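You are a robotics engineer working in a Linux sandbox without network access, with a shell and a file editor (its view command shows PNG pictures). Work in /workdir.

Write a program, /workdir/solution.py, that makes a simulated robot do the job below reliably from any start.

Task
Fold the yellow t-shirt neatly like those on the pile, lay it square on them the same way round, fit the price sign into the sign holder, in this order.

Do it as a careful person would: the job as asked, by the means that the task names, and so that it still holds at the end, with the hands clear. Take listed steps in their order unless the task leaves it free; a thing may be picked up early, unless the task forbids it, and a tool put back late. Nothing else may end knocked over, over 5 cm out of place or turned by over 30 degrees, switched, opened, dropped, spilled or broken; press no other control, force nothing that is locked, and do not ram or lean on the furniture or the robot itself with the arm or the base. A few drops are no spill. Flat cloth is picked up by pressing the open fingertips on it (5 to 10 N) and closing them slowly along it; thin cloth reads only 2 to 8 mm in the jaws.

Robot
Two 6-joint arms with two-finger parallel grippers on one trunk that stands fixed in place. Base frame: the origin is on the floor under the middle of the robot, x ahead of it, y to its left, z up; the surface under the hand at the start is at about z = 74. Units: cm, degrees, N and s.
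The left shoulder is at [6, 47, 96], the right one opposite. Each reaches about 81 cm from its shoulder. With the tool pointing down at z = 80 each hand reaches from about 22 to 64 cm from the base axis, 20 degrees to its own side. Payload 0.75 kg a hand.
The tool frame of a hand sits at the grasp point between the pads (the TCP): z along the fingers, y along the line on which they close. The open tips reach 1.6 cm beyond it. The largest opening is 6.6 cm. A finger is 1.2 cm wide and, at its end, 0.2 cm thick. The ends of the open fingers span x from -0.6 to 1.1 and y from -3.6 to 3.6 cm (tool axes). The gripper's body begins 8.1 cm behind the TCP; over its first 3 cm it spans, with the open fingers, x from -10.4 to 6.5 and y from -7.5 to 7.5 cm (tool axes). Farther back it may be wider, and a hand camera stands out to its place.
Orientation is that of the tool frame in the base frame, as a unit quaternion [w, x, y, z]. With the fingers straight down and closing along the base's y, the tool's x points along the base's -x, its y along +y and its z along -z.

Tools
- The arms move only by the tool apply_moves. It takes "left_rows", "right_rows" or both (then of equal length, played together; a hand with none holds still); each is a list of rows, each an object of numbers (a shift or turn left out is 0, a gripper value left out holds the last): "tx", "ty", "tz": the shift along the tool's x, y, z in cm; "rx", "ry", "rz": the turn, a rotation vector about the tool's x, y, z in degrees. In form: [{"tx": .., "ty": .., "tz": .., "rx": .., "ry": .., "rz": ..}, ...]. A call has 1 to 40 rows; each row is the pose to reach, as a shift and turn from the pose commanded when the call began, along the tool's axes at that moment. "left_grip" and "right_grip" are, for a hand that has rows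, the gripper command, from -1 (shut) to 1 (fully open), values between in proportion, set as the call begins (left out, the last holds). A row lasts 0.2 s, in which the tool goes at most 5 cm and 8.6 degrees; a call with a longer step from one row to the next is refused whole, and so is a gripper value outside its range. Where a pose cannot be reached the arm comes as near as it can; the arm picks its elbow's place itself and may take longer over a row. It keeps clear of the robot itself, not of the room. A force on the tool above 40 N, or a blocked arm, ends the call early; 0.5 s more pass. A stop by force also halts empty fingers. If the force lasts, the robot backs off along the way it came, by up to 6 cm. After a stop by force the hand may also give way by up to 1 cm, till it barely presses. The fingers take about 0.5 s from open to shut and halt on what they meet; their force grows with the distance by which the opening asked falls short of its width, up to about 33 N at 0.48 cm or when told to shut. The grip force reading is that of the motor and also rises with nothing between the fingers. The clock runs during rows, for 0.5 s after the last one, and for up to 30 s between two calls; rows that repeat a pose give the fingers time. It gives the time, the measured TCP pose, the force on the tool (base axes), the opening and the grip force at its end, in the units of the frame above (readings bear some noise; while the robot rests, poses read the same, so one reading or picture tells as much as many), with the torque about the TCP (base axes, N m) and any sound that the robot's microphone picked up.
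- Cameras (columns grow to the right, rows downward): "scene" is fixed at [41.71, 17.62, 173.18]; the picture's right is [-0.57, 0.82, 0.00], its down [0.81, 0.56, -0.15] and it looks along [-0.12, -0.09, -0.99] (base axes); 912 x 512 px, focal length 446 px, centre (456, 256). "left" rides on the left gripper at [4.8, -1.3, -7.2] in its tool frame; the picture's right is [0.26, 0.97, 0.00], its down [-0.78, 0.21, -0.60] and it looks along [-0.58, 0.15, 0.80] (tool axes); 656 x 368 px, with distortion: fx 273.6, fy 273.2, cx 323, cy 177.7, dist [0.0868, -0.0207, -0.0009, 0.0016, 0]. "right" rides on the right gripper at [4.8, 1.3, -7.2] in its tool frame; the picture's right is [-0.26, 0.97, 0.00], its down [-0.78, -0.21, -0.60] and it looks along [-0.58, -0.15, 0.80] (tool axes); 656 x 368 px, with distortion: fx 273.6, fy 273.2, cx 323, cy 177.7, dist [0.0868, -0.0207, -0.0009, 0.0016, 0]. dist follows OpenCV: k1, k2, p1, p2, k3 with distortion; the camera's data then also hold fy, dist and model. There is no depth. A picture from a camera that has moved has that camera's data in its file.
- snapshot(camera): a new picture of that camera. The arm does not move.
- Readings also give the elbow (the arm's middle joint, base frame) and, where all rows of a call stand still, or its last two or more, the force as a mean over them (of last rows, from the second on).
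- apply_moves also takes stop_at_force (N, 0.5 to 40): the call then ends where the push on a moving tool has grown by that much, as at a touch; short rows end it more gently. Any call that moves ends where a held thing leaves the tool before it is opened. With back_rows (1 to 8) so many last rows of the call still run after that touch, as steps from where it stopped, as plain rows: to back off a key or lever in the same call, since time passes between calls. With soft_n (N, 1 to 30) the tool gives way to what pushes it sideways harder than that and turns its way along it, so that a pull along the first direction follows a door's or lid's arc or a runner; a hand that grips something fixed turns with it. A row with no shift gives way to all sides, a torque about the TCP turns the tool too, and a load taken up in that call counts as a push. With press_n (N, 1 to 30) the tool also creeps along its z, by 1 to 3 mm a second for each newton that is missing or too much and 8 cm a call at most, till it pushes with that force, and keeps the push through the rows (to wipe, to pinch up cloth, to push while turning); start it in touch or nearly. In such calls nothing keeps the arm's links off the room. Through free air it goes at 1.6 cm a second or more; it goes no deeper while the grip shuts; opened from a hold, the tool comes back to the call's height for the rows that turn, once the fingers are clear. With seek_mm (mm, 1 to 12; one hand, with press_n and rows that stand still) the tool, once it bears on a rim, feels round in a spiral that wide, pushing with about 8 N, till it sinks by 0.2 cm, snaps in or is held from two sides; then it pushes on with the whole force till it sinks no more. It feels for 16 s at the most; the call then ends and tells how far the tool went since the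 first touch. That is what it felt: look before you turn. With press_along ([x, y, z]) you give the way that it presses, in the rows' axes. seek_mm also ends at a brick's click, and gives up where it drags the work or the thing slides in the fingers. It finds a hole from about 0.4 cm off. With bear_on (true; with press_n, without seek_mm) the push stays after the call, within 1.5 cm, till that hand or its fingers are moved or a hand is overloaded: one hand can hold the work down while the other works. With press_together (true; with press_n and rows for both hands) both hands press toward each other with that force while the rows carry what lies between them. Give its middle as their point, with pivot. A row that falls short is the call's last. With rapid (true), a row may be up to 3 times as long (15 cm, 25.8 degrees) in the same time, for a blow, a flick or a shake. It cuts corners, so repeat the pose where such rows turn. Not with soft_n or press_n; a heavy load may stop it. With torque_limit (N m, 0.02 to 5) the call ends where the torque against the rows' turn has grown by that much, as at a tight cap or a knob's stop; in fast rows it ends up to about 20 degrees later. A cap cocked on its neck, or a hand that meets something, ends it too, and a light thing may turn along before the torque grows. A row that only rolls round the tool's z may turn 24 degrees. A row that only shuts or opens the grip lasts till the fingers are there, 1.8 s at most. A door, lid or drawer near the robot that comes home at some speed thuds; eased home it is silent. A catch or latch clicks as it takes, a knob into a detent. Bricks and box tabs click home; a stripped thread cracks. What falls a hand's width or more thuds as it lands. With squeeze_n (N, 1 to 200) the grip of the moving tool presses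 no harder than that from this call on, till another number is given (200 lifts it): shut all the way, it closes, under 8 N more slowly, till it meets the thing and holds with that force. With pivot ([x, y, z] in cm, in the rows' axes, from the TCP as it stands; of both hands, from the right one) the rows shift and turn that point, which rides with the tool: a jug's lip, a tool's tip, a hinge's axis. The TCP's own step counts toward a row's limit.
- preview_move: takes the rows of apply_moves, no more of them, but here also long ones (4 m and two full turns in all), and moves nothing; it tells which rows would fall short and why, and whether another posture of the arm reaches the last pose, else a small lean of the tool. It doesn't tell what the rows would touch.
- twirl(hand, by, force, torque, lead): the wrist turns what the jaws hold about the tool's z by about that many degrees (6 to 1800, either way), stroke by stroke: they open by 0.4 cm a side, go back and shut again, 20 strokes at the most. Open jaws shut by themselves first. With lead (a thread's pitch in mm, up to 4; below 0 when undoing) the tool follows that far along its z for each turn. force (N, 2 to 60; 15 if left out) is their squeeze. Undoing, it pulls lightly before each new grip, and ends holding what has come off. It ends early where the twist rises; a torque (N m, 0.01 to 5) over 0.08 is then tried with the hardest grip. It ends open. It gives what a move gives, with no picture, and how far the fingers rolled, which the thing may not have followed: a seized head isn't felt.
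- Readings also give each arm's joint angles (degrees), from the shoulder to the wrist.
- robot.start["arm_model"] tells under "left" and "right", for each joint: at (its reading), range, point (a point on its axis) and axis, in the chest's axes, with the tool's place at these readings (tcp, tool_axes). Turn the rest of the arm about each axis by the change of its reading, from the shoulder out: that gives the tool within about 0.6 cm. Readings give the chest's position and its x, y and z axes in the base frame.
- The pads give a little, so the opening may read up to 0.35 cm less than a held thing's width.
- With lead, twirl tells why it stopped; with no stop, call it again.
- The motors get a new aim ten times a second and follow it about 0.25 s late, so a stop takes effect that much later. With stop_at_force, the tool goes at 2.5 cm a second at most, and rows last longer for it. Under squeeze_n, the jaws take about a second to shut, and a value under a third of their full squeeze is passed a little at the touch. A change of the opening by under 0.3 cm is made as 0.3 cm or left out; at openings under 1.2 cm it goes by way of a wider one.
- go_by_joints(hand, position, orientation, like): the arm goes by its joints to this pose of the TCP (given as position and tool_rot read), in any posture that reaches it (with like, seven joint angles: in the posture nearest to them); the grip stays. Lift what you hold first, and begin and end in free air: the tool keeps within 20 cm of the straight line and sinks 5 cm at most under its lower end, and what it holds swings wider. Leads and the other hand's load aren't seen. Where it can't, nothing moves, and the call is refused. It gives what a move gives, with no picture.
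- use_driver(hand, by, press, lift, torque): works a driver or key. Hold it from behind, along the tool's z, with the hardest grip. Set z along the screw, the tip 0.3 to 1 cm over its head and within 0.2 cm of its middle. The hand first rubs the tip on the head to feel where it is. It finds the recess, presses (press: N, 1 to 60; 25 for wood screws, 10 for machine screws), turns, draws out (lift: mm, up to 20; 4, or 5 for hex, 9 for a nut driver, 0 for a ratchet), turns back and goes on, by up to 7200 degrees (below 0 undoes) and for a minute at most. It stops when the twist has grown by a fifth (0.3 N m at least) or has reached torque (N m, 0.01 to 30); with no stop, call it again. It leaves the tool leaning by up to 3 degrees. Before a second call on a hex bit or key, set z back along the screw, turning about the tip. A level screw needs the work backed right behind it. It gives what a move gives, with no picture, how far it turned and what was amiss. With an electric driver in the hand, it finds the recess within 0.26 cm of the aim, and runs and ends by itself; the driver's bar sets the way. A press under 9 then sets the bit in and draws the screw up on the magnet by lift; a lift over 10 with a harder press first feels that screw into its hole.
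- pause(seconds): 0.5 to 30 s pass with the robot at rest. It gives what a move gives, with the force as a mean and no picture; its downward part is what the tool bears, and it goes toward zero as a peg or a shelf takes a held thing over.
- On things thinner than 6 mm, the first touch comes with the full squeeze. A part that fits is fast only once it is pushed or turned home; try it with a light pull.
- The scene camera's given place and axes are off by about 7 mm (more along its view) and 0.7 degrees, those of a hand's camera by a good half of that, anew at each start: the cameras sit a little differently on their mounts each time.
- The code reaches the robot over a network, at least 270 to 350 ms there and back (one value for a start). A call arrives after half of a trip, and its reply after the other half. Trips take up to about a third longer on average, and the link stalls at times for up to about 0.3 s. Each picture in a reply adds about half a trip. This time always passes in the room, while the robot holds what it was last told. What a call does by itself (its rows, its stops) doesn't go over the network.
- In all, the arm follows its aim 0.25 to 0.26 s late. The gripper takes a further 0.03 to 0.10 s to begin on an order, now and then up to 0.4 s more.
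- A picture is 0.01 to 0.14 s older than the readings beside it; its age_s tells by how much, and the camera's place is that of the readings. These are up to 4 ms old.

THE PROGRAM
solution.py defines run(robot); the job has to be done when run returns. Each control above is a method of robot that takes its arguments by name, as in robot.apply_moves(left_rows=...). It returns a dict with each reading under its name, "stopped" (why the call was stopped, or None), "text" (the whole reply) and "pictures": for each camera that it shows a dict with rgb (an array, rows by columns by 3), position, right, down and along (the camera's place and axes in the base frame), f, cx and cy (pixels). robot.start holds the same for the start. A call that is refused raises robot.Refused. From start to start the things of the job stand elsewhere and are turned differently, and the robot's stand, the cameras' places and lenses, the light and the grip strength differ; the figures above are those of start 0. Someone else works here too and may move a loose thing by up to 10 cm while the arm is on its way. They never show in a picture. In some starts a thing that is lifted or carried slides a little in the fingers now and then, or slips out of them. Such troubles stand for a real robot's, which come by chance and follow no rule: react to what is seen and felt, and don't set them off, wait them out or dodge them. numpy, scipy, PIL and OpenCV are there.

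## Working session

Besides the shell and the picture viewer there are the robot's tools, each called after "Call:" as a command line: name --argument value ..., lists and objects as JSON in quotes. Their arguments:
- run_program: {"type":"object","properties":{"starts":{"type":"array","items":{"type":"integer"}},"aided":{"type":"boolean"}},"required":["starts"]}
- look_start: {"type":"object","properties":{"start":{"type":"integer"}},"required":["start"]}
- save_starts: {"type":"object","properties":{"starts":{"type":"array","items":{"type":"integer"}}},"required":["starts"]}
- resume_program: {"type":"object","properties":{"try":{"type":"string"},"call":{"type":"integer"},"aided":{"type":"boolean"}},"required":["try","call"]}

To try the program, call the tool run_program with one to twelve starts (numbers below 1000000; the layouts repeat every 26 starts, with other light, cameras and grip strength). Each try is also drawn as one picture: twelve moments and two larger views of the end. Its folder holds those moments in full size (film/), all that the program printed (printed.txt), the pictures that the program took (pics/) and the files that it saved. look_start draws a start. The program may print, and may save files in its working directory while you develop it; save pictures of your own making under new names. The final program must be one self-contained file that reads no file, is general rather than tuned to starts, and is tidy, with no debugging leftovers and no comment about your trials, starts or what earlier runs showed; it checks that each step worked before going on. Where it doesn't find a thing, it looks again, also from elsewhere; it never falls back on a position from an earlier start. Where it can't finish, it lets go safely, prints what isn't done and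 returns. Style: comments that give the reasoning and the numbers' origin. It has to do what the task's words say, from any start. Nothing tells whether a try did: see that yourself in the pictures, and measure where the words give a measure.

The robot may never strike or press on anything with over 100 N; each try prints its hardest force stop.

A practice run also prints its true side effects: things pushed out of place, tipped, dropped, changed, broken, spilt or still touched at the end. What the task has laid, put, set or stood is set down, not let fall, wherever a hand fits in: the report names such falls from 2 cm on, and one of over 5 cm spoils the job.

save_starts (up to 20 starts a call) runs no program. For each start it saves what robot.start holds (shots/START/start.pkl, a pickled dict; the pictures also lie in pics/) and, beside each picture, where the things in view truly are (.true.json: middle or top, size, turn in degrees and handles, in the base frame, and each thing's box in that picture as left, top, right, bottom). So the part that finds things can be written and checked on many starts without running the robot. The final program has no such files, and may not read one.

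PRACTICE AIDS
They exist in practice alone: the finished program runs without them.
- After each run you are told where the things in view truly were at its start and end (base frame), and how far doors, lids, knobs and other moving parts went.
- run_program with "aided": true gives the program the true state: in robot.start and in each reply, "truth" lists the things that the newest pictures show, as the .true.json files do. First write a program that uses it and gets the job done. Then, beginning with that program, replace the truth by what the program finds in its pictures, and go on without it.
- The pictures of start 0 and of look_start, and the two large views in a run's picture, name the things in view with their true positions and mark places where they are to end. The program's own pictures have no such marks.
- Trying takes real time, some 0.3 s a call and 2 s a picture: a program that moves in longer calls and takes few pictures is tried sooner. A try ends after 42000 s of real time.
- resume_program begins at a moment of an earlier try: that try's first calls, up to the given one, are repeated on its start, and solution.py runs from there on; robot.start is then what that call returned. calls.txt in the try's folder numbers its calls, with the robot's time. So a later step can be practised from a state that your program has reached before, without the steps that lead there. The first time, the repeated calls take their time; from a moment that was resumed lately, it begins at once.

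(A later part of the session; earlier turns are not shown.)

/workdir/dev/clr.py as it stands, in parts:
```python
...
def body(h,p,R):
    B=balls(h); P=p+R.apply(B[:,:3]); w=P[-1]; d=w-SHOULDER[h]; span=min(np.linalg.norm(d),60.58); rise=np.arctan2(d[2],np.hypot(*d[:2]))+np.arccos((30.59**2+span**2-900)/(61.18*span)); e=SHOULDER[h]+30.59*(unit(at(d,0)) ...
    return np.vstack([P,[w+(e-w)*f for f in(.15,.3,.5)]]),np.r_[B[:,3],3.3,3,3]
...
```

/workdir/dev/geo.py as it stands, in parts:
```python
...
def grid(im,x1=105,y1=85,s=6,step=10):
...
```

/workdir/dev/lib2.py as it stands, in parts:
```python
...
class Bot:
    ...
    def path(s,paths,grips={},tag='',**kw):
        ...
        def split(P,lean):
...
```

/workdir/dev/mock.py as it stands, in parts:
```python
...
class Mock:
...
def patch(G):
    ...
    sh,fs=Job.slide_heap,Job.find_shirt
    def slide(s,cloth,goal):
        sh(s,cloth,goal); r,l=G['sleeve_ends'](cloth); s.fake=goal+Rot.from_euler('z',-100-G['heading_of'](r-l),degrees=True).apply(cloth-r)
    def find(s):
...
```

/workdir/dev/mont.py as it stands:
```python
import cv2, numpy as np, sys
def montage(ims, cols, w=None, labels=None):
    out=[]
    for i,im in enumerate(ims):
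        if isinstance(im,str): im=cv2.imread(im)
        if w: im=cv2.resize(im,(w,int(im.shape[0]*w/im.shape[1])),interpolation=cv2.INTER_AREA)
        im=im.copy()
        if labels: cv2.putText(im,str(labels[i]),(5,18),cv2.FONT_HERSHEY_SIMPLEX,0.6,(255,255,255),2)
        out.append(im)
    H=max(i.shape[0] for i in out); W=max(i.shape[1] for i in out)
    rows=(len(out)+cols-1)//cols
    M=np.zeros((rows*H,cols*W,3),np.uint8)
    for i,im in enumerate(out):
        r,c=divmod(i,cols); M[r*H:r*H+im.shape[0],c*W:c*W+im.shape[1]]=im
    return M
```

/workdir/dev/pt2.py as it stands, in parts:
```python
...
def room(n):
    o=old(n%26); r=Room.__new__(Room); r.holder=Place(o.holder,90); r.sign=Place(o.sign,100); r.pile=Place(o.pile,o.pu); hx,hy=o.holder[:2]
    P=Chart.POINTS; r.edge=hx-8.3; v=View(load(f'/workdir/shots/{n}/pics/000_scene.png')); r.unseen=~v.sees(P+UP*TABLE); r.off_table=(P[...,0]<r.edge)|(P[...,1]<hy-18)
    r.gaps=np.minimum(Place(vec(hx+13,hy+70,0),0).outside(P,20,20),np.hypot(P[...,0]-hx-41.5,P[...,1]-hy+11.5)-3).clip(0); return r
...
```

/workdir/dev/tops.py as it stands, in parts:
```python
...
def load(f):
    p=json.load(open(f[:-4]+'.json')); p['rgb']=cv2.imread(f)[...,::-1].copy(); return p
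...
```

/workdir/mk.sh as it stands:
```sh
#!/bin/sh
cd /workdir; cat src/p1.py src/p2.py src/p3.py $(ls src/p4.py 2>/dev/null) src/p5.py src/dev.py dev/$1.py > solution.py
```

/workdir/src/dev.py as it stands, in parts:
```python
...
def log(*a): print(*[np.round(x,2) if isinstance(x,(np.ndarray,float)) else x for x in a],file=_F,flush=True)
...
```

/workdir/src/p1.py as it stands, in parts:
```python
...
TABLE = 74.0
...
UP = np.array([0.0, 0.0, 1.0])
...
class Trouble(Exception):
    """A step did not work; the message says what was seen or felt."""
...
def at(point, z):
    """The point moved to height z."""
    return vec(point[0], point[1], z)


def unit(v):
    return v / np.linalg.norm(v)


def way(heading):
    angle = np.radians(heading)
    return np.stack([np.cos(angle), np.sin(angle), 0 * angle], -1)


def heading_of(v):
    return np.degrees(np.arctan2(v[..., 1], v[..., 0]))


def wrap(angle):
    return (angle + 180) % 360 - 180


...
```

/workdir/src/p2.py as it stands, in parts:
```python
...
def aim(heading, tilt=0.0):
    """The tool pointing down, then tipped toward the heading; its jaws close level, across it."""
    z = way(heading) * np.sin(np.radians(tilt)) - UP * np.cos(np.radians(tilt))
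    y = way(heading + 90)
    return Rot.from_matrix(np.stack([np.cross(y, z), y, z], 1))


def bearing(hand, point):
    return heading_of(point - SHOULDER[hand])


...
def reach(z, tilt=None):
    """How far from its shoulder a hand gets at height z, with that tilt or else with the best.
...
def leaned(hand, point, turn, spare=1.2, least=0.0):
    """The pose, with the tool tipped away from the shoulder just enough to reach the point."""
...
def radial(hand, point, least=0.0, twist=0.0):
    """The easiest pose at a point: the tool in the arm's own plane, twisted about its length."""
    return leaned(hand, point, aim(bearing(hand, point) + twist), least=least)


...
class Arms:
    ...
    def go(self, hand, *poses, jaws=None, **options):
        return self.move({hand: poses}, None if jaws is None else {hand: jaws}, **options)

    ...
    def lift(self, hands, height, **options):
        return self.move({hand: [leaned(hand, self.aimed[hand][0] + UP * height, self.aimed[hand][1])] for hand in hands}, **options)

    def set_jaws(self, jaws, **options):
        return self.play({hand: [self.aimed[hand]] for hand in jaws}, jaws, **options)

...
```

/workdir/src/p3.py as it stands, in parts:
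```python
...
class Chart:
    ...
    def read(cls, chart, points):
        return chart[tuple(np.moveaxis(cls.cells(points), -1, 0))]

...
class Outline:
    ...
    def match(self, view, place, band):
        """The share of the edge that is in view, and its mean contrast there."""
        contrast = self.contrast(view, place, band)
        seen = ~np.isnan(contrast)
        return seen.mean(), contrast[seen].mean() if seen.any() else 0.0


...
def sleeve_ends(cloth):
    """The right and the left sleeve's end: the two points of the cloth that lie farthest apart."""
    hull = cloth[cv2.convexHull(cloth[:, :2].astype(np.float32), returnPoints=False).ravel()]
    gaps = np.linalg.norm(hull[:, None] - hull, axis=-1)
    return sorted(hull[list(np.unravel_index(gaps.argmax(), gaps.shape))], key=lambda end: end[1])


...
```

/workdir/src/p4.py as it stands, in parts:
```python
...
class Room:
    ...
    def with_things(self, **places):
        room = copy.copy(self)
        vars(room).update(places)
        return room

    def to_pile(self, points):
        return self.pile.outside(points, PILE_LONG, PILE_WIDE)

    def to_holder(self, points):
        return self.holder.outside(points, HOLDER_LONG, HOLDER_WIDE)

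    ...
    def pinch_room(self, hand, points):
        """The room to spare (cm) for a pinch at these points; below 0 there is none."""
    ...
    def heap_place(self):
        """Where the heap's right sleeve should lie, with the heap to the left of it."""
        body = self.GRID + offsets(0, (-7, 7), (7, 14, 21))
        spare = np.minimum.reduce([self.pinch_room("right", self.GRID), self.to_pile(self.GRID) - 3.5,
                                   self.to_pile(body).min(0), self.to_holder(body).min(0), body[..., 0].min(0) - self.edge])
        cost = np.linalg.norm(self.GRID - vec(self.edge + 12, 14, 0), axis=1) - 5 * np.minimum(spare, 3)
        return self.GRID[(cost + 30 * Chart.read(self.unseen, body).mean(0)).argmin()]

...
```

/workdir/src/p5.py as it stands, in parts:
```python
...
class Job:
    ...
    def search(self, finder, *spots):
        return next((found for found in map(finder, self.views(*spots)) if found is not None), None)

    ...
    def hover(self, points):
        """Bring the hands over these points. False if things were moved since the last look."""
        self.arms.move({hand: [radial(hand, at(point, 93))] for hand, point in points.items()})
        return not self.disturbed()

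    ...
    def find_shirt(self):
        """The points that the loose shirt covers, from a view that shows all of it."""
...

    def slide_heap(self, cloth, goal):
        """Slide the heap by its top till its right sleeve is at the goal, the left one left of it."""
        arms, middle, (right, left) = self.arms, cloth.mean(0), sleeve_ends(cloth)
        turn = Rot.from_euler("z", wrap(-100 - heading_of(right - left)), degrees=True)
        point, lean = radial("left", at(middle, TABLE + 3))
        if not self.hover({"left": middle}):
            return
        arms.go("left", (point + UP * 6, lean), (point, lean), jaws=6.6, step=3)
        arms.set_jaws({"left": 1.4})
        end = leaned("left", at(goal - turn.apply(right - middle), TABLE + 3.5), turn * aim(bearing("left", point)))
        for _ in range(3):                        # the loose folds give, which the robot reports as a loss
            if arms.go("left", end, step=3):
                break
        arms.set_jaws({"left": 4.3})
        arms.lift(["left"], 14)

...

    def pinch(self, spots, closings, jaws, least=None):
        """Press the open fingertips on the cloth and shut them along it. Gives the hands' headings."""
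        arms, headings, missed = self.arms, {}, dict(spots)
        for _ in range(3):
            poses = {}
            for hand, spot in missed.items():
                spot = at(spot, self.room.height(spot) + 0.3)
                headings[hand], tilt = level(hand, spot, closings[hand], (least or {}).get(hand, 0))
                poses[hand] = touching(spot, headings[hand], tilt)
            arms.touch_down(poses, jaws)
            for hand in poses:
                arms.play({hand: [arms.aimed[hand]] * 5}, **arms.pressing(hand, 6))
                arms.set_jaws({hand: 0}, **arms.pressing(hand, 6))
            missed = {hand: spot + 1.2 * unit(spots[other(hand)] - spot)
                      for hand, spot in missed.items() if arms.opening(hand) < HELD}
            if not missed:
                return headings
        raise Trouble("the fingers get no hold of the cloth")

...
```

```bash
cd /workdir; python3 - <<'E'
p=open('src/p4.py').read()
p=p.replace('''        """Where the heap's right sleeve should lie, with the heap to the left of it."""''','''        """Where the heap's right sleeve should be pinched, with the heap to the left of it."""''')
p=p.replace('''        spare = np.minimum.reduce([self.pinch_room("right", self.GRID), self.to_pile(self.GRID) - 3.5,
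                                   self.to_pile(body).min(0), self.to_holder(body).min(0), body[..., 0].min(0) - self.edge])''','''        spare = np.minimum.reduce([self.pinch_room("right", self.GRID), self.pinch_room("left", self.GRID + way(80) * 21),
                                   self.to_pile(self.GRID) - 3.5, self.to_pile(body).min(0),
                                   self.to_holder(body).min(0), body[..., 0].min(0) - self.edge])''')
open('src/p4.py','w').write(p)
p=open('src/p5.py').read()
a=p.index('    def slide_heap'); b=p.index('    def pinch(')
p=p[:a]+'''    def slide_heap(self, middle, spots, goal):
        """Slide the heap by its top till the right sleeve's spot is at the goal, the other left of it."""
        arms = self.arms
        turn = Rot.from_euler("z", wrap(80 - heading_of(spots["left"] - spots["right"])), degrees=True)
        point, lean = radial("left", at(middle, TABLE + 3))
        arms.go("left", (point + UP * 6, lean), (point, lean), jaws=6.6, step=3)
        arms.set_jaws({"left": 1.4})
        end = leaned("left", at(goal + turn.apply(middle - spots["right"]), TABLE + 3.5), turn * aim(bearing("left", point)))
        for _ in range(3):                        # the loose folds give, which the robot reports as a loss
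            if arms.go("left", end, step=3):
                break
        arms.set_jaws({"left": 4.3})
        arms.lift(["left"], 14)

    def place_heap(self, pile):
        """Get the heap clear of a pile at that place, and both sleeves' ends within reach. Gives these."""
        for count in range(5):
            cloth = self.find_shirt()
            room, (right, left) = self.room.with_things(pile=pile), sleeve_ends(cloth)
            spots = {"right": right + 1.5 * unit(left - right), "left": left + 2.2 * unit(right - left)}
            spare, goal = min(room.pinch_room(hand, spot) for hand, spot in spots.items()), room.heap_place()
            log('HEAP', len(cloth) / 16, cloth.mean(0), *spots.values(), spare, room.to_pile(cloth).min(), goal)  #DEV
            if (spare > -0.5 * count and room.to_pile(cloth).min() > -count) or np.linalg.norm(spots["right"] - goal) < 1.5:
                return spots
            if self.hover({"left": cloth.mean(0)}):
                self.slide_heap(cloth.mean(0), spots, goal)
        raise Trouble("the shirt's sleeves do not come within reach")

'''+p[b:]
open('src/p5.py','w').write(p)
p=open('dev/mock.py').read()
p=p.replace("""    def slide(s,cloth,goal):
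        sh(s,cloth,goal); r,l=G['sleeve_ends'](cloth); s.fake=goal+Rot.from_euler('z',-100-G['heading_of'](r-l),degrees=True).apply(cloth-r)""","""    def slide(s,m,sp,goal):
        cloth=s.find_shirt(); sh(s,m,sp,goal); r,l=sp['right'],sp['left']; s.fake=goal+Rot.from_euler('z',-100-G['heading_of'](r-l),degrees=True).apply(cloth-r)""")
open('dev/mock.py','w').write(p)
E
./mk.sh e19; timeout 550 python3 dev/mock.py 3 15 19 23 2 ; grep -v "snap\|park" /tmp/mock/log.txt | cut -c1-200 | sed 's/e\[[^]]*\] F[^|]*//g' | tail -42
```

```text
3 ok 150.9 []
15 ok 146.7 ['REACH 72 right -0.3']
19 ok 148.9 []
23 ok 146.7 ['REACH 72 right -0.4']
2 ok 147.1 []
FLAT PLAN (29.9 20.4 h-10.0)
[38 carry t=61.3 w=9] r [ 26.   -1.6 115. ] | l [ 33.8  42.3 115. ] 
[39 carry t=66.0 w=9] l [62.4 37.3 80.5] | r [54.6 -6.6 83.1] 
[40 release t=67.1 w=9] l [62.4 37.3 80.5] | r [54.6 -6.6 83.1] 
[41 release t=68.6 w=9] l [62.4 37.3 89.5] | r [54.6 -6.6 92.1] 
[46 hover t=74.8 w=10] l [53.8 30.2 93. ] | r [49.  3. 93.] 
[47 pinch t=78.3 w=10] l [53.8 30.2 78.3] | r [48.9  2.3 78.4] 
[48 pinch t=79.8 w=10] l [53.8 30.2 76.2] | r [48.9  2.3 76.3] 
[49 pinch t=81.7 w=10] l [53.8 30.2 76.2] 
[50 pinch t=82.8 w=10] l [53.8 30.2 76.2] 
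[51 pinch t=84.7 w=10] r [48.9  2.3 76.3] 
[52 pinch t=85.8 w=10] r [48.9  2.3 76.3] 
DOUBLED PLAN (31.8 18.6 h-20.0)
[53 carry t=88.7 w=10] l [ 59.7  29.1 105.5] | r [ 54.9   2.  106.4] 
[54 carry t=90.8 w=10] l [ 61.9  22.3 102.8] | r [ 52.5  -3.6 103. ] 
[55 carry t=94.9 w=10] l [38.4 30.9 77.5] | r [29.   4.9 78. ] 
[56 release t=96.0 w=10] l [38.4 30.9 77.5] | r [29.   4.9 78. ] 
[57 release t=97.5 w=10] l [38.4 30.9 86.5] | r [29.   4.9 87. ] 
[62 hover t=104.1 w=10] l [31.  9. 93.] | r [44.9  3.9 93. ] 
[63 pinch t=106.6 w=10] l [30.5  9.8 78.3] | r [44.5  3.7 78.4] 
[64 pinch t=108.1 w=10] l [30.5  9.8 76.2] | r [44.5  3.7 76.3] 
[65 pinch t=110.0 w=10] l [30.5  9.8 76.2] 
[66 pinch t=111.1 w=10] l [30.5  9.8 76.2] 
[67 pinch t=113.0 w=10] r [44.5  3.7 76.3] 
[68 pinch t=114.1 w=10] r [44.5  3.7 76.3] 
[69 carry t=117.8 w=10] l [ 31.7  10.9 116. ] | r [ 45.6   5.8 117.1] 
[70 carry t=121.5 w=10] l [ 39.8 -16.4 117.6] | r [ 53.9 -21.  116.3] 
[72 carry t=127.4 w=10] l [ 38.5 -20.7  84. ] | r [ 52.6 -25.3  82.3] 
[73 release t=128.5 w=10] l [ 38.5 -20.7  84. ] | r [ 52.6 -25.3  82.3] 
[74 release t=130.0 w=10] l [ 38.5 -20.7  93. ] | r [ 52.6 -25.3  91.3] 
STATE laid {'name': 'yellow t-shirt', 'centre': [53.9, 14.6, 77.2], 'corners': [[60.8, 3.9, 74.6], [59.1, 20.8, 79.8], [45.1, 23.0, 74.4], [45.3, 10.6, 75.3]], 'top_z': 84.4, 'own_corners': [[45.9, 12
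   REL [-11.39  24.02  -5.93  28.62   4.21  21.59 -12.94  33.08   3.5   29.98
   5.31  20.79  -1.49  36.35 -15.49  34.15 -11.5   22.41]
STACK (49.4 -14.3 h-17.9) (49.4 -14.3 h-17.9)
PUSH Stroke(hand='left', start=array([39.78568053, -7.4922946 ,  0.        ]), shift=array([ 5.3679566 , -5.93169807, -0.        ]), heading=np.float64(-52.85612695396601), pile=(55.5 -18.9 h-10.7))
[79 hover t=136.6 w=11] l [37.4 -4.9 93. ] 
[80 return_pile t=137.9 w=11] l [37.  -4.4 86. ] 
[81 return_pile t=139.8 w=11] l [37.  -4.4 77. ] 
[82 return_pile t=144.1 w=11] l [ 43.5 -11.5  76.9] 
[83 return_pile t=145.6 w=11] l [ 43.5 -11.5  86.9] 
PILE want (55.5 -18.9 h-10.7) got (55.5 -18.9 h-10.7) home (54.0 -20.6 h-0.4)
END (55.5 -18.9 h-10.7) (54.0 -20.6 h-0.4)
```

Call:
run_program --starts '[11,16,24,2,9,12,14,5,19,22,1,4]' --aided true

```text
start 11: the program ran to its end; ended at 119 s after 53 calls; force stops 0; side effects: none; picture: runs/028_start11/film.png
truly, at the start (base frame, cm): yellow t-shirt middle [52.9, 33.4, 77.2], its own corners (two of the hem, then the upper outer ends) [[45.1, 30.4, 74.2], [51.6, 33.5, 74.2], [59.6, 24.1, 74.1], [45.8, 39.5, 74.1]], the middle of its top edge [61.0, 32.4, 74.5], 19% lying open; price sign middle [38.1, -16.8, 76.5], turned -93.0 degrees; sign holder top [38.5, -4.0, 74.6], turned -90.0 degrees; folded yellow t-shirt middle [57.9, -4.0, 77.1], turned -88.0 degrees; folded yellow t-shirt middle [57.7, -3.7, 75.0], turned -91.0 degrees; lacquer tin middle [46.0, -31.0, 77.1], turned 0.0 degrees; lacquer tin middle [47.0, -41.0, 77.1], turned 0.0 degrees
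truly, at the end (base frame, cm): yellow t-shirt middle [53.9, 21.6, 74.8], its own corners (two of the hem, then the upper outer ends) [[54.6, 45.6, 74.2], [30.2, 30.1, 74.9], [39.1, 1.3, 74.3], [77.7, 25.1, 76.1]], the middle of its top edge [54.4, 17.2, 76.5], 73% lying open; price sign middle [38.1, -16.8, 76.5], turned -93.0 degrees; sign holder top [38.5, -4.0, 74.6], turned -90.0 degrees; lacquer tin middle [45.5, -51.0, 77.1], turned 0.0 degrees; striped napkin middle [50.9, 66.3, 76.5], its own corners [[43.0, 67.8, 74.1], [47.0, 60.0, 74.2], [46.5, 57.3, 74.1], [61.0, 70.6, 75.0]], 19% lying open; lacquer tin middle [47.0, -41.0, 77.1], turned 0.0 degrees
EXC Trouble('the shirt does not lie spread out')

start 16: the program ran to its end; ended at 111 s after 49 calls; force stops 0; side effects: none; picture: runs/028_start16/film.png
truly, at the start (base frame, cm): yellow t-shirt middle [57.1, 33.7, 77.2], its own corners (two of the hem, then the upper outer ends) [[49.6, 30.0, 74.2], [55.8, 33.7, 74.2], [64.6, 25.2, 74.1], [49.5, 39.1, 74.1]], the middle of its top edge [65.2, 33.5, 74.5], 19% lying open; price sign middle [32.4, -7.5, 76.5], turned -120.0 degrees; sign holder top [33.5, 1.0, 74.6], turned -90.0 degrees; folded yellow t-shirt middle [56.0, -2.8, 77.1], turned -91.0 degrees; folded yellow t-shirt middle [55.9, -2.7, 75.0], turned -94.0 degrees; lacquer tin middle [41.0, -26.0, 77.1], turned 0.0 degrees; lacquer tin middle [42.0, -36.0, 77.1], turned 0.0 degrees
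truly, at the end (base frame, cm): yellow t-shirt middle [49.2, 24.7, 75.6], its own corners (two of the hem, then the upper outer ends) [[32.3, 28.6, 74.2], [44.9, 6.3, 75.9], [53.2, 5.2, 78.7], [54.1, 48.4, 75.3]], the middle of its top edge [53.8, 26.3, 74.2], 46% lying open; price sign middle [32.4, -7.5, 76.5], turned -120.0 degrees; sign holder top [33.5, 1.0, 74.6], turned -90.0 degrees; lacquer tin middle [40.5, -46.0, 77.1], turned 0.0 degrees; striped napkin middle [45.9, 71.3, 76.5], its own corners [[38.1, 72.8, 74.1], [42.1, 65.0, 74.2], [41.5, 62.2, 74.1], [56.1, 75.6, 75.0]], 19% lying open; lacquer tin middle [42.0, -36.0, 77.1], turned 0.0 degrees
EXC Trouble('the shirt does not lie spread out')

start 24: the program ran to its end; ended at 196 s after 81 calls; force stops 0; side effects: none; picture: runs/028_start24/film.png
truly, at the start (base frame, cm): yellow t-shirt middle [50.4, 37.1, 77.2], its own corners (two of the hem, then the upper outer ends) [[42.1, 37.0, 74.2], [49.2, 37.7, 74.2], [53.4, 26.1, 74.1], [46.0, 45.3, 74.1]], the middle of its top edge [57.7, 33.3, 74.5], 19% lying open; price sign middle [44.4, -10.8, 76.5], turned -124.0 degrees; sign holder top [33.5, 1.0, 74.6], turned -90.0 degrees; folded yellow t-shirt middle [55.8, 6.0, 77.1], turned -88.0 degrees; lacquer tin middle [41.0, -26.0, 77.1], turned 0.0 degrees; folded yellow t-shirt middle [55.7, 6.4, 75.0], turned -90.0 degrees; lacquer tin middle [42.0, -36.0, 77.1], turned 0.0 degrees
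truly, at the end (base frame, cm): yellow t-shirt middle [51.5, 7.1, 79.6], its own corners (two of the hem, then the upper outer ends) [[52.3, 4.4, 78.3], [47.8, 10.4, 79.5], [61.3, 2.8, 78.9], [54.4, 5.5, 79.1]], the middle of its top edge [64.6, 6.7, 78.3], 31% lying open; price sign middle [44.4, -10.8, 76.5], turned -124.0 degrees; sign holder top [33.5, 1.0, 74.6], turned -90.0 degrees; lacquer tin middle [40.5, -46.0, 77.1], turned 0.0 degrees; striped napkin middle [45.9, 71.3, 76.5], its own corners [[38.1, 72.8, 74.1], [42.1, 65.0, 74.2], [41.5, 62.2, 74.1], [56.1, 75.6, 75.0]], 19% lying open; lacquer tin middle [42.0, -36.0, 77.1], turned 0.0 degrees

start 2: the program ran to its end; ended at 139 s after 60 calls; force stops 0; side effects: fair pile was pushed out of place; picture: runs/028_start2/film.png
truly, at the start (base frame, cm): yellow t-shirt middle [53.9, 14.6, 77.2], its own corners (two of the hem, then the upper outer ends) [[45.9, 12.1, 74.2], [52.5, 14.8, 74.2], [60.0, 5.0, 74.1], [47.2, 21.2, 74.1]], the middle of its top edge [61.9, 13.2, 74.5], 19% lying open; price sign middle [37.7, -30.6, 76.5], turned -76.0 degrees; sign holder top [33.5, -19.0, 74.6], turned -90.0 degrees; folded yellow t-shirt middle [55.6, -19.7, 77.1], turned -88.0 degrees; folded yellow t-shirt middle [55.5, -19.4, 75.0], turned -91.0 degrees; lacquer tin middle [41.0, -46.0, 77.1], turned 0.0 degrees; lacquer tin middle [42.0, -56.0, 77.1], turned 0.0 degrees
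truly, at the end (base frame, cm): yellow t-shirt middle [49.1, 16.0, 75.3], its own corners (two of the hem, then the upper outer ends) [[30.4, 24.1, 74.2], [39.8, -2.5, 75.3], [53.4, -4.5, 79.6], [54.8, 39.7, 75.0]], the middle of its top edge [55.7, 17.0, 74.4], 53% lying open; price sign middle [37.7, -30.6, 76.5], turned -76.0 degrees; sign holder top [33.5, -19.0, 74.6], turned -90.0 degrees; lacquer tin middle [40.5, -66.0, 77.1], turned 0.0 degrees; lacquer tin middle [42.0, -56.0, 77.1], turned 0.0 degrees; lacquer tin middle [41.0, -46.0, 77.1], turned 0.0 degrees; striped napkin middle [45.9, 51.3, 76.5], its own corners [[38.1, 52.8, 74.1], [42.0, 45.0, 74.2], [41.5, 42.2, 74.1], [56.1, 55.6, 75.0]], 19% lying open
EXC Trouble('the shirt does not lie spread out')

start 9: the program ran to its end; ended at 257 s after 111 calls; force stops 0; side effects: none; picture: runs/028_start9/film.png
truly, at the start (base frame, cm): yellow t-shirt middle [61.3, 32.9, 77.2], its own corners (two of the hem, then the upper outer ends) [[53.1, 31.5, 74.2], [60.0, 33.3, 74.2], [66.1, 22.6, 74.1], [55.5, 40.3, 74.1]], the middle of its top edge [69.0, 30.5, 74.5], 19% lying open; price sign middle [34.7, -17.1, 76.5], turned -94.0 degrees; sign holder top [38.5, -4.0, 74.6], turned -90.0 degrees; folded yellow t-shirt middle [59.9, -8.0, 77.1], turned -82.0 degrees; folded yellow t-shirt middle [59.8, -7.2, 75.0], turned -85.0 degrees; lacquer tin middle [46.0, -31.0, 77.1], turned 0.0 degrees; lacquer tin middle [47.0, -41.0, 77.1], turned 0.0 degrees
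truly, at the end (base frame, cm): yellow t-shirt middle [56.7, -8.7, 78.5], its own corners (two of the hem, then the upper outer ends) [[64.3, 0.3, 78.3], [67.9, -14.8, 74.3], [58.2, -24.8, 74.5], [59.6, -4.6, 78.3]], the middle of its top edge [66.7, -6.5, 78.7], 34% lying open; price sign middle [34.7, -17.1, 76.5], turned -94.0 degrees; sign holder top [38.5, -4.0, 74.6], turned -90.0 degrees; lacquer tin middle [45.5, -51.0, 77.1], turned 0.0 degrees; striped napkin middle [50.9, 66.3, 76.5], its own corners [[43.0, 67.8, 74.1], [47.0, 60.0, 74.2], [46.5, 57.3, 74.1], [61.0, 70.6, 75.0]], 19% lying open; lacquer tin middle [47.0, -41.0, 77.1], turned 0.0 degrees
EXC Trouble('the pile is not to be seen')

start 12: the program ran to its end; ended at 303 s after 131 calls; force stops 0; side effects: none; picture: runs/028_start12/film.png
truly, at the start (base frame, cm): yellow t-shirt middle [57.2, 28.2, 77.2], its own corners (two of the hem, then the upper outer ends) [[49.0, 27.2, 74.2], [56.0, 28.6, 74.2], [61.5, 17.6, 74.1], [51.9, 35.9, 74.1]], the middle of its top edge [64.8, 25.3, 74.5], 19% lying open; price sign middle [41.8, -19.0, 76.5], turned -71.0 degrees; sign holder top [33.5, -9.0, 74.6], turned -90.0 degrees; lacquer tin middle [41.0, -36.0, 77.1], turned 0.0 degrees
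truly, at the end (base frame, cm): yellow t-shirt middle [59.0, -3.2, 79.8], its own corners (two of the hem, then the upper outer ends) [[59.3, -9.4, 78.8], [49.0, 2.8, 74.8], [65.1, -3.3, 79.7], [64.0, -3.7, 78.2]], the middle of its top edge [73.9, -3.8, 79.0], 31% lying open; price sign middle [41.8, -19.0, 76.5], turned -71.0 degrees; sign holder top [33.5, -9.0, 74.6], turned -90.0 degrees; lacquer tin middle [40.5, -56.0, 77.1], turned 0.0 degrees; striped napkin middle [45.9, 61.3, 76.5], its own corners [[38.1, 62.8, 74.1], [42.1, 55.0, 74.2], [41.7, 52.0, 74.1], [56.0, 65.6, 75.0]], 20% lying open; lacquer tin middle [42.0, -46.0, 77.1], turned 0.0 degrees; lacquer tin middle [41.0, -36.0, 77.1], turned 0.0 degrees
EXC Trouble('the pile is not to be seen')

start 14: the program ran to its end; ended at 205 s after 101 calls; force stops 0; side effects: none; picture: runs/028_start14/film.png
truly, at the start (base frame, cm): yellow t-shirt middle [52.5, 30.1, 77.2], its own corners (two of the hem, then the upper outer ends) [[44.3, 31.9, 74.2], [51.4, 30.9, 74.2], [53.0, 18.7, 74.1], [50.0, 39.1, 74.1]], the middle of its top edge [58.7, 24.8, 74.5], 19% lying open; price sign middle [39.0, -18.4, 76.5], turned -115.0 degrees; sign holder top [38.5, -4.0, 74.6], turned -90.0 degrees; folded yellow t-shirt middle [59.0, -2.6, 77.1], turned -99.0 degrees; folded yellow t-shirt middle [58.8, -2.8, 75.0], turned -101.0 degrees; lacquer tin middle [46.0, -31.0, 77.1], turned 0.0 degrees; lacquer tin middle [47.0, -41.0, 77.1], turned 0.0 degrees
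truly, at the end (base frame, cm): yellow t-shirt middle [54.6, 19.3, 74.7], its own corners (two of the hem, then the upper outer ends) [[80.6, 22.3, 74.9], [53.3, 28.0, 75.1], [34.6, 0.9, 75.3], [57.9, 40.7, 74.6]], the middle of its top edge [39.0, 25.4, 74.5], 65% lying open; price sign middle [39.0, -18.4, 76.5], turned -115.0 degrees; sign holder top [38.5, -4.0, 74.6], turned -90.0 degrees; lacquer tin middle [45.5, -51.0, 77.1], turned 0.0 degrees; striped napkin middle [50.9, 66.3, 76.5], its own corners [[43.0, 67.8, 74.1], [47.0, 60.0, 74.2], [46.5, 57.3, 74.1], [61.0, 70.6, 75.0]], 19% lying open
EXC Trouble('the shirt does not lie spread out')

start 5: the program ran to its end; ended at 150 s after 75 calls; force stops 0; side effects: none; picture: runs/028_start5/film.png
truly, at the start (base frame, cm): yellow t-shirt middle [53.8, 39.2, 77.2], its own corners (two of the hem, then the upper outer ends) [[46.8, 34.7, 74.2], [52.4, 39.1, 74.2], [62.2, 31.6, 74.1], [45.6, 43.8, 74.1]], the middle of its top edge [61.9, 40.0, 74.5], 19% lying open; price sign middle [45.0, -11.0, 76.5], turned -122.0 degrees; sign holder top [38.5, 1.0, 74.6], turned -90.0 degrees; folded yellow t-shirt middle [58.0, 4.3, 77.1], turned -89.0 degrees; folded yellow t-shirt middle [57.8, 4.6, 75.0], turned -92.0 degrees; lacquer tin middle [46.0, -26.0, 77.1], turned 0.0 degrees; lacquer tin middle [47.0, -36.0, 77.1], turned 0.0 degrees
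truly, at the end (base frame, cm): yellow t-shirt middle [50.6, 27.3, 75.2], its own corners (two of the hem, then the upper outer ends) [[45.5, 26.4, 75.7], [42.9, 7.2, 76.9], [28.4, 34.8, 73.7], [73.7, 33.0, 75.0]], the middle of its top edge [51.7, 44.2, 74.3], 67% lying open; price sign middle [45.0, -11.0, 76.5], turned -122.0 degrees; sign holder top [38.5, 1.0, 74.6], turned -90.0 degrees; lacquer tin middle [45.5, -46.0, 77.1], turned 0.0 degrees; striped napkin middle [50.9, 71.3, 76.5], its own corners [[43.1, 72.8, 74.1], [47.1, 65.0, 74.2], [46.5, 62.2, 74.1], [61.1, 75.6, 75.0]], 19% lying open; lacquer tin middle [47.0, -36.0, 77.1], turned 0.0 degrees
EXC Trouble('the shirt does not lie spread out')

start 19: the program ran to its end; ended at 279 s after 122 calls; force stops 0; side effects: none; picture: runs/028_start19/film.png
truly, at the start (base frame, cm): yellow t-shirt middle [60.5, 17.1, 77.2], its own corners (two of the hem, then the upper outer ends) [[52.3, 16.2, 74.2], [59.3, 17.6, 74.2], [64.7, 6.5, 74.1], [55.3, 24.9, 74.1]], the middle of its top edge [68.1, 14.2, 74.5], 19% lying open; price sign middle [34.6, -15.6, 76.5], turned -66.0 degrees; sign holder top [38.5, -14.0, 74.6], turned -90.0 degrees; folded yellow t-shirt middle [57.4, -16.0, 77.1], turned -83.0 degrees; folded yellow t-shirt middle [57.5, -15.3, 75.0], turned -86.0 degrees
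truly, at the end (base frame, cm): yellow t-shirt middle [58.4, -10.4, 80.8], its own corners (two of the hem, then the upper outer ends) [[65.9, -9.0, 78.3], [67.9, -8.4, 79.7], [63.0, -14.1, 79.0], [61.3, -12.0, 79.0]], the middle of its top edge [64.7, -1.5, 77.2], 18% lying open; price sign middle [34.6, -15.6, 76.5], turned -66.0 degrees; sign holder top [38.5, -14.0, 74.6], turned -90.0 degrees; lacquer tin middle [45.5, -61.0, 77.1], turned 0.0 degrees; lacquer tin middle [47.0, -51.0, 77.1], turned 0.0 degrees; striped napkin middle [50.9, 56.3, 76.5], its own corners [[43.1, 57.8, 74.1], [47.0, 50.0, 74.2], [46.6, 47.2, 74.1], [61.0, 60.6, 75.1]], 20% lying open; lacquer tin middle [46.0, -41.0, 77.1], turned 0.0 degrees
EXC Trouble('the pile is not back in its place')

start 22: the program ran to its end; ended at 220 s after 100 calls; force stops 0; side effects: none; picture: runs/028_start22/film.png
truly, at the start (base frame, cm): yellow t-shirt middle [62.4, 34.2, 77.2], its own corners (two of the hem, then the upper outer ends) [[54.2, 35.8, 74.2], [61.3, 35.0, 74.2], [63.1, 22.8, 74.1], [59.7, 43.2, 74.1]], the middle of its top edge [68.7, 29.1, 74.5], 19% lying open; price sign middle [34.7, -16.5, 76.5], turned -102.0 degrees; sign holder top [38.5, -4.0, 74.6], turned -90.0 degrees; lacquer tin middle [46.0, -31.0, 77.1], turned 0.0 degrees; folded yellow t-shirt middle [60.7, -5.4, 77.1], turned -97.0 degrees; folded yellow t-shirt middle [60.5, -5.7, 75.0], turned -100.0 degrees; lacquer tin middle [47.0, -41.0, 77.1], turned 0.0 degrees; cinnamon tin middle [70.0, 55.0, 76.3], turned -90.0 degrees; striped napkin middle [50.9, 66.3, 76.5], its own corners [[43.0, 67.8, 74.1], [47.0, 60.0, 74.2], [46.5, 57.3, 74.1], [61.0, 70.6, 75.0]],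 19% lying open; chocolate pack middle [70.0, 60.5, 76.5], turned 0.0 degrees
truly, at the end (base frame, cm): yellow t-shirt middle [63.6, -10.1, 79.7], its own corners (two of the hem, then the upper outer ends) [[68.3, -12.5, 76.3], [71.1, -12.3, 74.2], [64.3, -20.2, 74.2], [62.0, -5.3, 79.1]], the middle of its top edge [72.3, -7.9, 76.6], 20% lying open; price sign middle [34.7, -16.5, 76.5], turned -102.0 degrees; sign holder top [38.5, -4.0, 74.6], turned -90.0 degrees; lacquer tin middle [45.5, -51.0, 77.1], turned 0.0 degrees; striped napkin middle [50.9, 66.3, 76.5], its own corners [[43.0, 67.8, 74.1], [47.0, 60.0, 74.2], [46.5, 57.3, 74.1], [61.0, 70.6, 75.0]], 19% lying open; lacquer tin middle [47.0, -41.0, 77.1], turned 0.0 degrees

start 1: the program ran to its end; ended at 213 s after 93 calls; force stops 0; side effects: none; picture: runs/028_start1/film.png
truly, at the start (base frame, cm): yellow t-shirt middle [54.6, 22.5, 77.2], its own corners (two of the hem, then the upper outer ends) [[46.5, 24.6, 74.2], [53.6, 23.4, 74.2], [54.7, 11.1, 74.1], [52.5, 31.6, 74.1]], the middle of its top edge [60.6, 17.0, 74.5], 19% lying open; price sign middle [40.5, -13.0, 76.5], turned -100.0 degrees; sign holder top [38.5, -4.0, 74.6], turned -90.0 degrees; folded yellow t-shirt middle [57.2, -1.8, 77.1], turned -76.0 degrees; folded yellow t-shirt middle [57.1, -0.9, 75.0], turned -78.0 degrees; lacquer tin middle [46.0, -31.0, 77.1], turned 0.0 degrees; cinnamon tin middle [70.0, 55.0, 76.3], turned -90.0 degrees; lacquer tin middle [47.0, -41.0, 77.1], turned 0.0 degrees; striped napkin middle [50.9, 66.3, 76.5], its own corners [[43.1, 67.8, 74.1], [47.1, 60.0, 74.2], [46.5, 57.2, 74.1], [61.1, 70.6, 75.0]], 19% lying open
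truly, at the end (base frame, cm): yellow t-shirt middle [57.2, -4.6, 79.9], its own corners (two of the hem, then the upper outer ends) [[59.2, -9.2, 78.3], [48.5, 0.3, 78.5], [64.3, -17.2, 74.1], [59.6, -6.1, 78.3]], the middle of its top edge [65.6, 2.7, 78.3], 28% lying open; price sign middle [40.5, -13.0, 76.5], turned -100.0 degrees; sign holder top [38.5, -4.0, 74.6], turned -90.0 degrees; lacquer tin middle [45.5, -51.0, 77.1], turned 0.0 degrees; striped napkin middle [50.9, 66.3, 76.5], its own corners [[43.1, 67.8, 74.1], [47.1, 60.0, 74.2], [46.5, 57.2, 74.1], [61.1, 70.6, 75.0]], 19% lying open; lacquer tin middle [47.0, -41.0, 77.1], turned 0.0 degrees

start 4: the program ran to its end; ended at 112 s after 65 calls; force stops 0; side effects: none; picture: runs/028_start4/film.png
truly, at the start (base frame, cm): yellow t-shirt middle [59.2, 42.2, 77.2], its own corners (two of the hem, then the upper outer ends) [[51.1, 40.1, 74.2], [57.9, 42.5, 74.2], [64.9, 32.3, 74.1], [52.8, 49.1, 74.1]], the middle of its top edge [67.1, 40.4, 74.5], 19% lying open; price sign middle [39.5, -7.9, 76.5], turned -74.0 degrees; sign holder top [38.5, 6.0, 74.6], turned -90.0 degrees; lacquer tin middle [46.0, -21.0, 77.1], turned 0.0 degrees; folded yellow t-shirt middle [66.2, 11.5, 77.1], turned -86.0 degrees; folded yellow t-shirt middle [66.3, 12.0, 75.0], turned -89.0 degrees; lacquer tin middle [47.0, -31.0, 77.1], turned 0.0 degrees
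truly, at the end (base frame, cm): yellow t-shirt middle [37.9, 29.2, 75.6], its own corners (two of the hem, then the upper outer ends) [[30.7, 35.5, 74.2], [32.0, 28.4, 74.1], [40.6, 15.5, 74.4], [43.5, 42.5, 74.1]], the middle of its top edge [48.6, 22.9, 74.5], 32% lying open; price sign middle [39.5, -7.9, 76.5], turned -74.0 degrees; sign holder top [38.5, 6.0, 74.6], turned -90.0 degrees; folded yellow t-shirt middle [66.2, 11.5, 77.1], turned -86.0 degrees; folded yellow t-shirt middle [66.3, 12.0, 75.0], turned -89.0 degrees; lacquer tin middle [45.5, -41.0, 77.1], turned 0.0 degrees
EXC Trouble("the shirt's sleeves do not come within reach")
```

```bash
cd /workdir; cat dev/rows.py dev/tops.py | cut -c1-260; for n in 11 16 24 2 9 12 14 5 19 22 1 4; do echo == $n; grep -h "^FLAT\|^DOUBLED\|^PILE\|^HEAP\|DISTURBED [0-9][0-9]" runs/028_start$n/log.txt | cut -c1-150; done | head -150
```

```text
"""rows.py run "starts" "[idx]" scale x0 x1 y0 y1 -> view/a.jpg, one row per start"""
import sys,glob; sys.path.insert(0,'/workdir/dev')
from tops import *
run=sys.argv[1]; sel=eval(sys.argv[3]); s=float(sys.argv[4]); x0,x1,y0,y1=map(float,sys.argv[5:9]); L=[]
for n in sys.argv[2].split():
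    fs=sorted(glob.glob(f'/workdir/runs/{run}_start{n}/pics/*_scene.png'))
    for i in sel:
        L.append((grid(top(load(fs[i]),76,x0,x1,y0,y1,s),x1,y1,s)[...,::-1],n+':%d'%i) if -len(fs)<=i<len(fs) else (np.zeros((4,4,3),np.uint8),''))
cv2.imwrite('/workdir/view/a.jpg',montage([a for a,_ in L],int(sys.argv[9]) if len(sys.argv)>9 else len(sel),None,[b for _,b in L]))
"""tops.py runprefix "[idx]" scale [x0 x1 y0 y1] [cols]: rectified scene pictures of runs -> view/a.jpg (one column per run)"""
import sys,glob,json,re; sys.path.insert(0,'/workdir/dev')
from mont import *; from geo import *
def load(f):
    p=json.load(open(f[:-4]+'.json')); p['rgb']=cv2.imread(f)[...,::-1].copy(); return p
if __name__=='__main__':
    sel=eval(sys.argv[2]); s=float(sys.argv[3]); x0,x1,y0,y1=map(float,sys.argv[4:8]) if len(sys.argv)>7 else (18,72,-8,62)
    L=[]
    for r in sorted(glob.glob(f'/workdir/runs/{sys.argv[1]}*')):
        fs=sorted(glob.glob(r+'/pics/*_scene.png'))
        for i in sel:
            if -len(fs)<=i<len(fs): L.append((grid(top(load(fs[i]),75,x0,x1,y0,y1,s),x1,y1,s)[...,::-1],r.split('_')[-1][5:]+':%d'%i))
            else: L.append((np.zeros((4,4,3),np.uint8),''))
    n=int(sys.argv[8]) if len(sys.argv)>8 else max(1,int(1750/((y1-y0)*s))//len(sel))*len(sel)
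    cv2.imwrite('/workdir/view/a.jpg',montage([a for a,_ in L],min(n,len(L)),None,[b for _,b in L]))
== 11
HEAP 326.06 [52.94 33.23  0.  ] [63.2  28.99  0.  ] [44.41 39.66  0.  ] -9.0 17.51 [41. 13.  0.]
HEAP 347.5 [42.53 24.75  0.  ] [37.98 13.17  0.  ] [45.79 36.17  0.  ] 4.27 6.89 [41. 13.  0.]
FLAT PLAN (40.8 36.8 h-55.0)
FLAT (40.8 36.8 h-55.0) (43.1 38.1 h-57.5) 0.77 0.759422 None
FLAT (40.8 36.8 h-55.0) (41.7 39.0 h-59.0) 0.8 0.8643707 None
== 16
HEAP 297.12 [56.92 33.68  0.  ] [64.82 25.92  0.  ] [48.23 38.89  0.  ] -9.0 17.45 [36. 14.  0.]
HEAP 334.06 [39.34 25.4   0.  ] [37.67 13.49  0.  ] [40.25 36.31  0.  ] 2.9 5.16 [36. 14.  0.]
FLAT PLAN (24.2 25.8 h0.0)
FLAT (24.2 25.8 h0.0) (37.5 15.4 h33.3) 1.0 0.5121881 None
FLAT (24.2 25.8 h0.0) (38.0 14.0 h29.8) 1.0 0.48034656 None
== 24
HEAP 283.12 [50.05 36.99  0.  ] [53.44 26.39  0.  ] [45.58 45.71  0.  ] -9.0 8.99 [36. 14.  0.]
HEAP 462.81 [41.31 27.4   0.  ] [38.41 13.74  0.  ] [41.27 41.06  0.  ] 1.35 1.1 [36. 14.  0.]
FLAT PLAN (37.1 37.8 h-60.0)
FLAT (37.1 37.8 h-60.0) (39.3 39.4 h-64.4) 1.0 0.74581736 [25.75  2.08 26.1   3.51]
DOUBLED PLAN (36.2 22.6 h-10.0)
DOUBLED (36.2 22.6 h-10.0) (36.9 23.7 h-9.4) 22.45 0.44 -2.88 [1.   0.82 1.   0.41]
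== 2
HEAP 313.62 [54.84 15.    0.  ] [60.32  5.18  0.  ] [47.37 21.53  0.  ] -6.59 9.69 [36. 13.  0.]
HEAP 310.69 [38.06 23.18  0.  ] [39.29 11.99  0.  ] [36.31 33.07  0.  ] 4.68 9.55 [36. 13.  0.]
PILE want (50.3 -13.2 h-17.9) got (49.0 -12.5 h-2.9) 2.54
HEAP 311.44 [38.05 23.17  0.  ] [39.29 11.99  0.  ] [36.31 33.07  0.  ] 4.68 13.0 [36. 13.  0.]
FLAT PLAN (25.2 17.8 h0.0)
FLAT (25.2 17.8 h0.0) (34.6 10.3 h19.4) 1.0 0.5822891 None
FLAT (25.2 17.8 h0.0) (35.5 9.6 h23.3) 1.0 0.5906317 None
== 9
HEAP 337.75 [62.82 33.93  0.  ] [72.51 29.1   0.  ] [54.81 41.25  0.  ] -9.0 19.71 [41. 13.  0.]
HEAP 366.5 [41.26 25.68  0.  ] [35.68 14.34  0.  ] [47.   36.54  0.  ] 2.43 8.6 [41. 13.  0.]
PILE want (57.6 -5.9 h-1.7) got (56.5 -5.5 h4.0) 0.84
HEAP 366.38 [41.25 25.68  0.  ] [35.68 14.34  0.  ] [47.   36.54  0.  ] 2.43 9.9 [41. 13.  0.]
FLAT PLAN (40.6 35.6 h-50.0)
FLAT (40.6 35.6 h-50.0) (41.9 36.7 h-51.0) 1.0 0.69421905 [25.13  1.34 26.19  3.26]
DOUBLED PLAN (43.2 29.4 h-55.0)
DOUBLED (43.2 29.4 h-55.0) (44.9 29.2 h-57.5) 22.48 -0.58 -4.83 [1.   0.81 0.98 0.58]
DISTURBED 58.62
== 12
HEAP 337.44 [58.32 27.8   0.  ] [67.59 21.95  0.  ] [50.95 35.6   0.  ] -9.0 8.26 [37. 14.  0.]
HEAP 336.94 [38.14 26.19  0.  ] [32.64 15.61  0.  ] [42.32 36.26  0.  ] 4.37 10.12 [37. 14.  0.]
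PILE want (56.4 -2.4 h9.2) got (54.7 -2.6 h21.3) 7.81
PILE want (50.2 1.9 h21.3) got (50.3 2.0 h21.9) 0.0
HEAP 336.88 [38.14 26.18  0.  ] [32.64 15.61  0.  ] [42.32 36.26  0.  ] 4.37 6.26 [37. 14.  0.]
FLAT PLAN (36.6 39.6 h-50.0)
FLAT (36.6 39.6 h-50.0) (36.0 41.0 h-50.6) 0.72 0.8706679 [25.1   1.47 26.2   3.14]
DOUBLED PLAN (28.5 26.3 h0.0)
DOUBLED (28.5 26.3 h0.0) (29.5 26.5 h-0.8) 22.46 0.07 -4.19 [1.   0.8  1.   0.67]
DISTURBED 83.06
== 14
HEAP 284.12 [52.27 30.58  0.  ] [53.71 19.22  0.  ] [49.67 40.09  0.  ] -9.0 11.47 [40. 13.  0.]
HEAP 473.19 [46.56 27.4   0.  ] [54.57 16.59  0.  ] [43.49 38.54  0.  ] -9.0 7.53 [40. 13.  0.]
HEAP 451.0 [41.31 27.12  0.  ] [46.43 14.22  0.  ] [41.21 38.35  0.  ] -0.95 5.76 [40. 13.  0.]
PILE want (56.4 -3.6 h-5.8) got (55.8 -3.3 h-9.1) 0.0
HEAP 455.94 [41.19 27.1   0.  ] [46.43 14.22  0.  ] [41.21 38.35  0.  ] -0.95 4.9 [40. 13.  0.]
HEAP 432.88 [41.08 27.71  0.  ] [45.88 14.72  0.  ] [31.53 34.71  0.  ] -1.07 5.31 [40. 13.  0.]
HEAP 503.31 [43.05 26.44  0.  ] [53.24 19.56  0.  ] [31.85 33.31  0.  ] -9.0 2.65 [40. 13.  0.]
HEAP 523.12 [43.29 26.17  0.  ] [45.97 11.03  0.  ] [31.9  34.12  0.  ] -0.35 1.53 [40. 13.  0.]
FLAT PLAN (41.1 35.8 h-60.0)
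FLAT (41.1 35.8 h-60.0) (46.8 33.2 h-54.6) 1.0 0.437257 None
FLAT (41.1 35.8 h-60.0) (47.6 32.1 h-55.7) 1.0 0.46180606 None
== 5
HEAP 295.06 [53.7  39.57  0.  ] [62.24 32.32  0.  ] [45.09 43.55  0.  ] -9.0 13.94 [40. 13.  0.]
HEAP 327.56 [43.43 25.9   0.  ] [39.55 16.22  0.  ] [43.81 37.09  0.  ] 0.84 -1.63 [40. 13.  0.]
HEAP 342.38 [43.7  24.77  0.  ] [38.85 14.46  0.  ] [43.99 36.11  0.  ] 2.73 -1.63 [40. 13.  0.]
PILE want (56.8 7.2 h-4.6) got (55.7 7.8 h-0.3) 0.0
HEAP 312.69 [42.89 26.62  0.  ] [39.26 15.23  0.  ] [43.12 37.08  0.  ] 1.52 2.03 [39. 14.  0.]
FLAT PLAN (35.6 41.6 h-50.0)
FLAT (35.6 41.6 h-50.0) (40.8 43.0 h-60.8) 1.0 0.37758812 None
FLAT (35.6 41.6 h-50.0) (43.7 43.3 h-65.8) 0.85 0.33013827 None
== 19
HEAP 302.38 [60.68 17.75  0.  ] [64.8   7.33  0.  ] [55.03 25.81  0.  ] -9.0 6.19 [41. 13.  0.]
HEAP 319.5 [43.68 23.48  0.  ] [44.12 11.99  0.  ] [42.2  33.56  0.  ] 2.18 9.06 [41. 13.  0.]
PILE want (53.0 -8.8 h-4.4) got (52.2 -8.4 h3.2) 0.88
HEAP 319.81 [43.66 23.48  0.  ] [44.12 11.99  0.  ] [42.2  33.56  0.  ] -1.51 9.87 [41. 13.  0.]
HEAP 360.0 [43.83 24.43  0.  ] [43.79 12.5   0.  ] [44.44 35.05  0.  ] 1.93 10.36 [41. 13.  0.]
FLAT PLAN (41.1 35.8 h-60.0)
FLAT (41.1 35.8 h-60.0) (44.2 37.8 h-66.6) 1.0 0.67815936 [26.32  2.05 27.38  3.73]
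DOUBLED PLAN (42.8 27.8 h-60.0)
DOUBLED (42.8 27.8 h-60.0) (44.3 28.2 h-61.7) 22.81 -0.41 -3.51 [1.   0.81 1.   0.62]
DISTURBED 45.19
PILE want (57.1 -16.6 h13.1) got (56.4 -15.0 h35.6) home (57.0 -15.7 h7.6)
== 22
HEAP 284.88 [62.96 34.65  0.  ] [64.43 23.47  0.  ] [59.97 43.85  0.  ] -9.0 18.39 [41. 13.  0.]
HEAP 437.69 [46.34 24.89  0.  ] [42.01 12.48  0.  ] [46.13 36.33  0.  ] 2.89 5.45 [41. 13.  0.]
PILE want (58.5 -5.4 h-6.3) got (58.0 -5.7 h-6.3) 0.0
HEAP 437.62 [46.35 24.89  0.  ] [42.01 12.48  0.  ] [46.13 36.33  0.  ] 2.89 5.68 [41. 13.  0.]
FLAT PLAN (40.8 35.8 h-55.0)
FLAT (40.8 35.8 h-55.0) (46.3 36.8 h-63.5) 1.0 0.711361 [25.72  1.56 26.84  3.24]
DOUBLED PLAN (42.2 30.4 h-55.0)
DOUBLED (42.2 30.4 h-55.0) (43.2 30.5 h-56.9) 22.34 -0.48 -6.83 [1.  0.8 1.  0.6]
== 1
HEAP 289.81 [55.93 22.62  0.  ] [56.04 11.23  0.  ] [53.06 32.07  0.  ] -8.05 2.09 [42. 11.  0.]
HEAP 326.19 [46.47 22.26  0.  ] [44.19 10.74  0.  ] [46.97 32.57  0.  ] 1.95 4.7 [42. 11.  0.]
FLAT PLAN (39.8 37.8 h-55.0)
FLAT (39.8 37.8 h-55.0) (46.3 38.9 h-59.0) 1.0 0.7358746 [25.06  2.25 26.3   3.98]
DOUBLED PLAN (44.2 29.4 h-55.0)
DOUBLED (44.2 29.4 h-55.0) (46.2 29.0 h-58.0) 20.07 2.61 6.39 [1.   0.78 1.   0.07]
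DOUBLED (44.2 29.4 h-55.0) (41.9 30.7 h-54.3) 19.84 -3.01 -20.52 [0.63 0.79 1.   0.34]
== 4
HEAP 303.62 [59.35 43.2   0.  ] [64.62 33.22  0.  ] [52.54 49.97  0.  ] -9.0 24.82 [39. 16.  0.]
HEAP 386.38 [43.05 28.98  0.  ] [41.92 16.24  0.  ] [44.75 41.56  0.  ] -1.55 8.99 [39. 16.  0.]
HEAP 425.31 [42.46 29.49  0.  ] [42.85 16.75  0.  ] [44.6  42.06  0.  ] -2.46 9.44 [39. 16.  0.]
HEAP 473.0 [41.05 29.71  0.  ] [42.55 16.75  0.  ] [43.43 42.8   0.  ] -2.31 9.46 [39. 16.  0.]
HEAP 463.44 [40.68 30.23  0.  ] [42.58 17.    0.  ] [43.89 42.8   0.  ] -2.54 9.75 [39. 16.  0.]
```

```bash
cd /workdir; cat > dev/tag.py <<'E'
"""tag.py run "starts" "PATTERN@k;PATTERN@k+d" scale x0 x1 y0 y1 [cols] [z]: scene picture last taken before the k-th line matching PATTERN (d pictures later)"""
import sys,glob,re; sys.path.insert(0,'/workdir/dev')
from tops import *
run=sys.argv[1]; s=float(sys.argv[4]); x0,x1,y0,y1=map(float,sys.argv[5:9]); L=[]; specs=sys.argv[3].split(';'); z=float(sys.argv[10]) if len(sys.argv)>10 else 75
for n in sys.argv[2].split():
    d=f'/workdir/runs/{run}_start{n}'; fs=sorted(glob.glob(d+'/pics/*_scene.png')); lines=open(d+'/log.txt').read().split('\n')
    cnt=np.cumsum([bool(re.match(r'  snap \d+ scene',l)) for l in lines]); off=len(fs)-1-cnt[-1]
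    for sp in specs:
        pat,k=sp.split('@'); k,_,dd=k.partition(':'); hits=[i for i,l in enumerate(lines) if re.search(pat,l)] if pat else [len(lines)-1]
        try: i=cnt[hits[int(k)]]+off+int(dd or 0); L.append((grid(top(load(fs[i]),z,x0,x1,y0,y1,s),x1,y1,s)[...,::-1],n+':'+fs[i][-13:-10]))
        except IndexError: L.append((np.zeros((4,4,3),np.uint8),''))
cv2.imwrite('/workdir/view/a.jpg',montage([a for a,_ in L],int(sys.argv[9]) if len(sys.argv)>9 else len(specs),None,[b for _,b in L]))
E
python3 dev/tag.py 028 "11 16 24 2 9 12 14 5 19 22 1 4" "^HEAP@1;^FLAT \(@0" 4.6 18 82 -12 54 6
```

```text
(no output)
```

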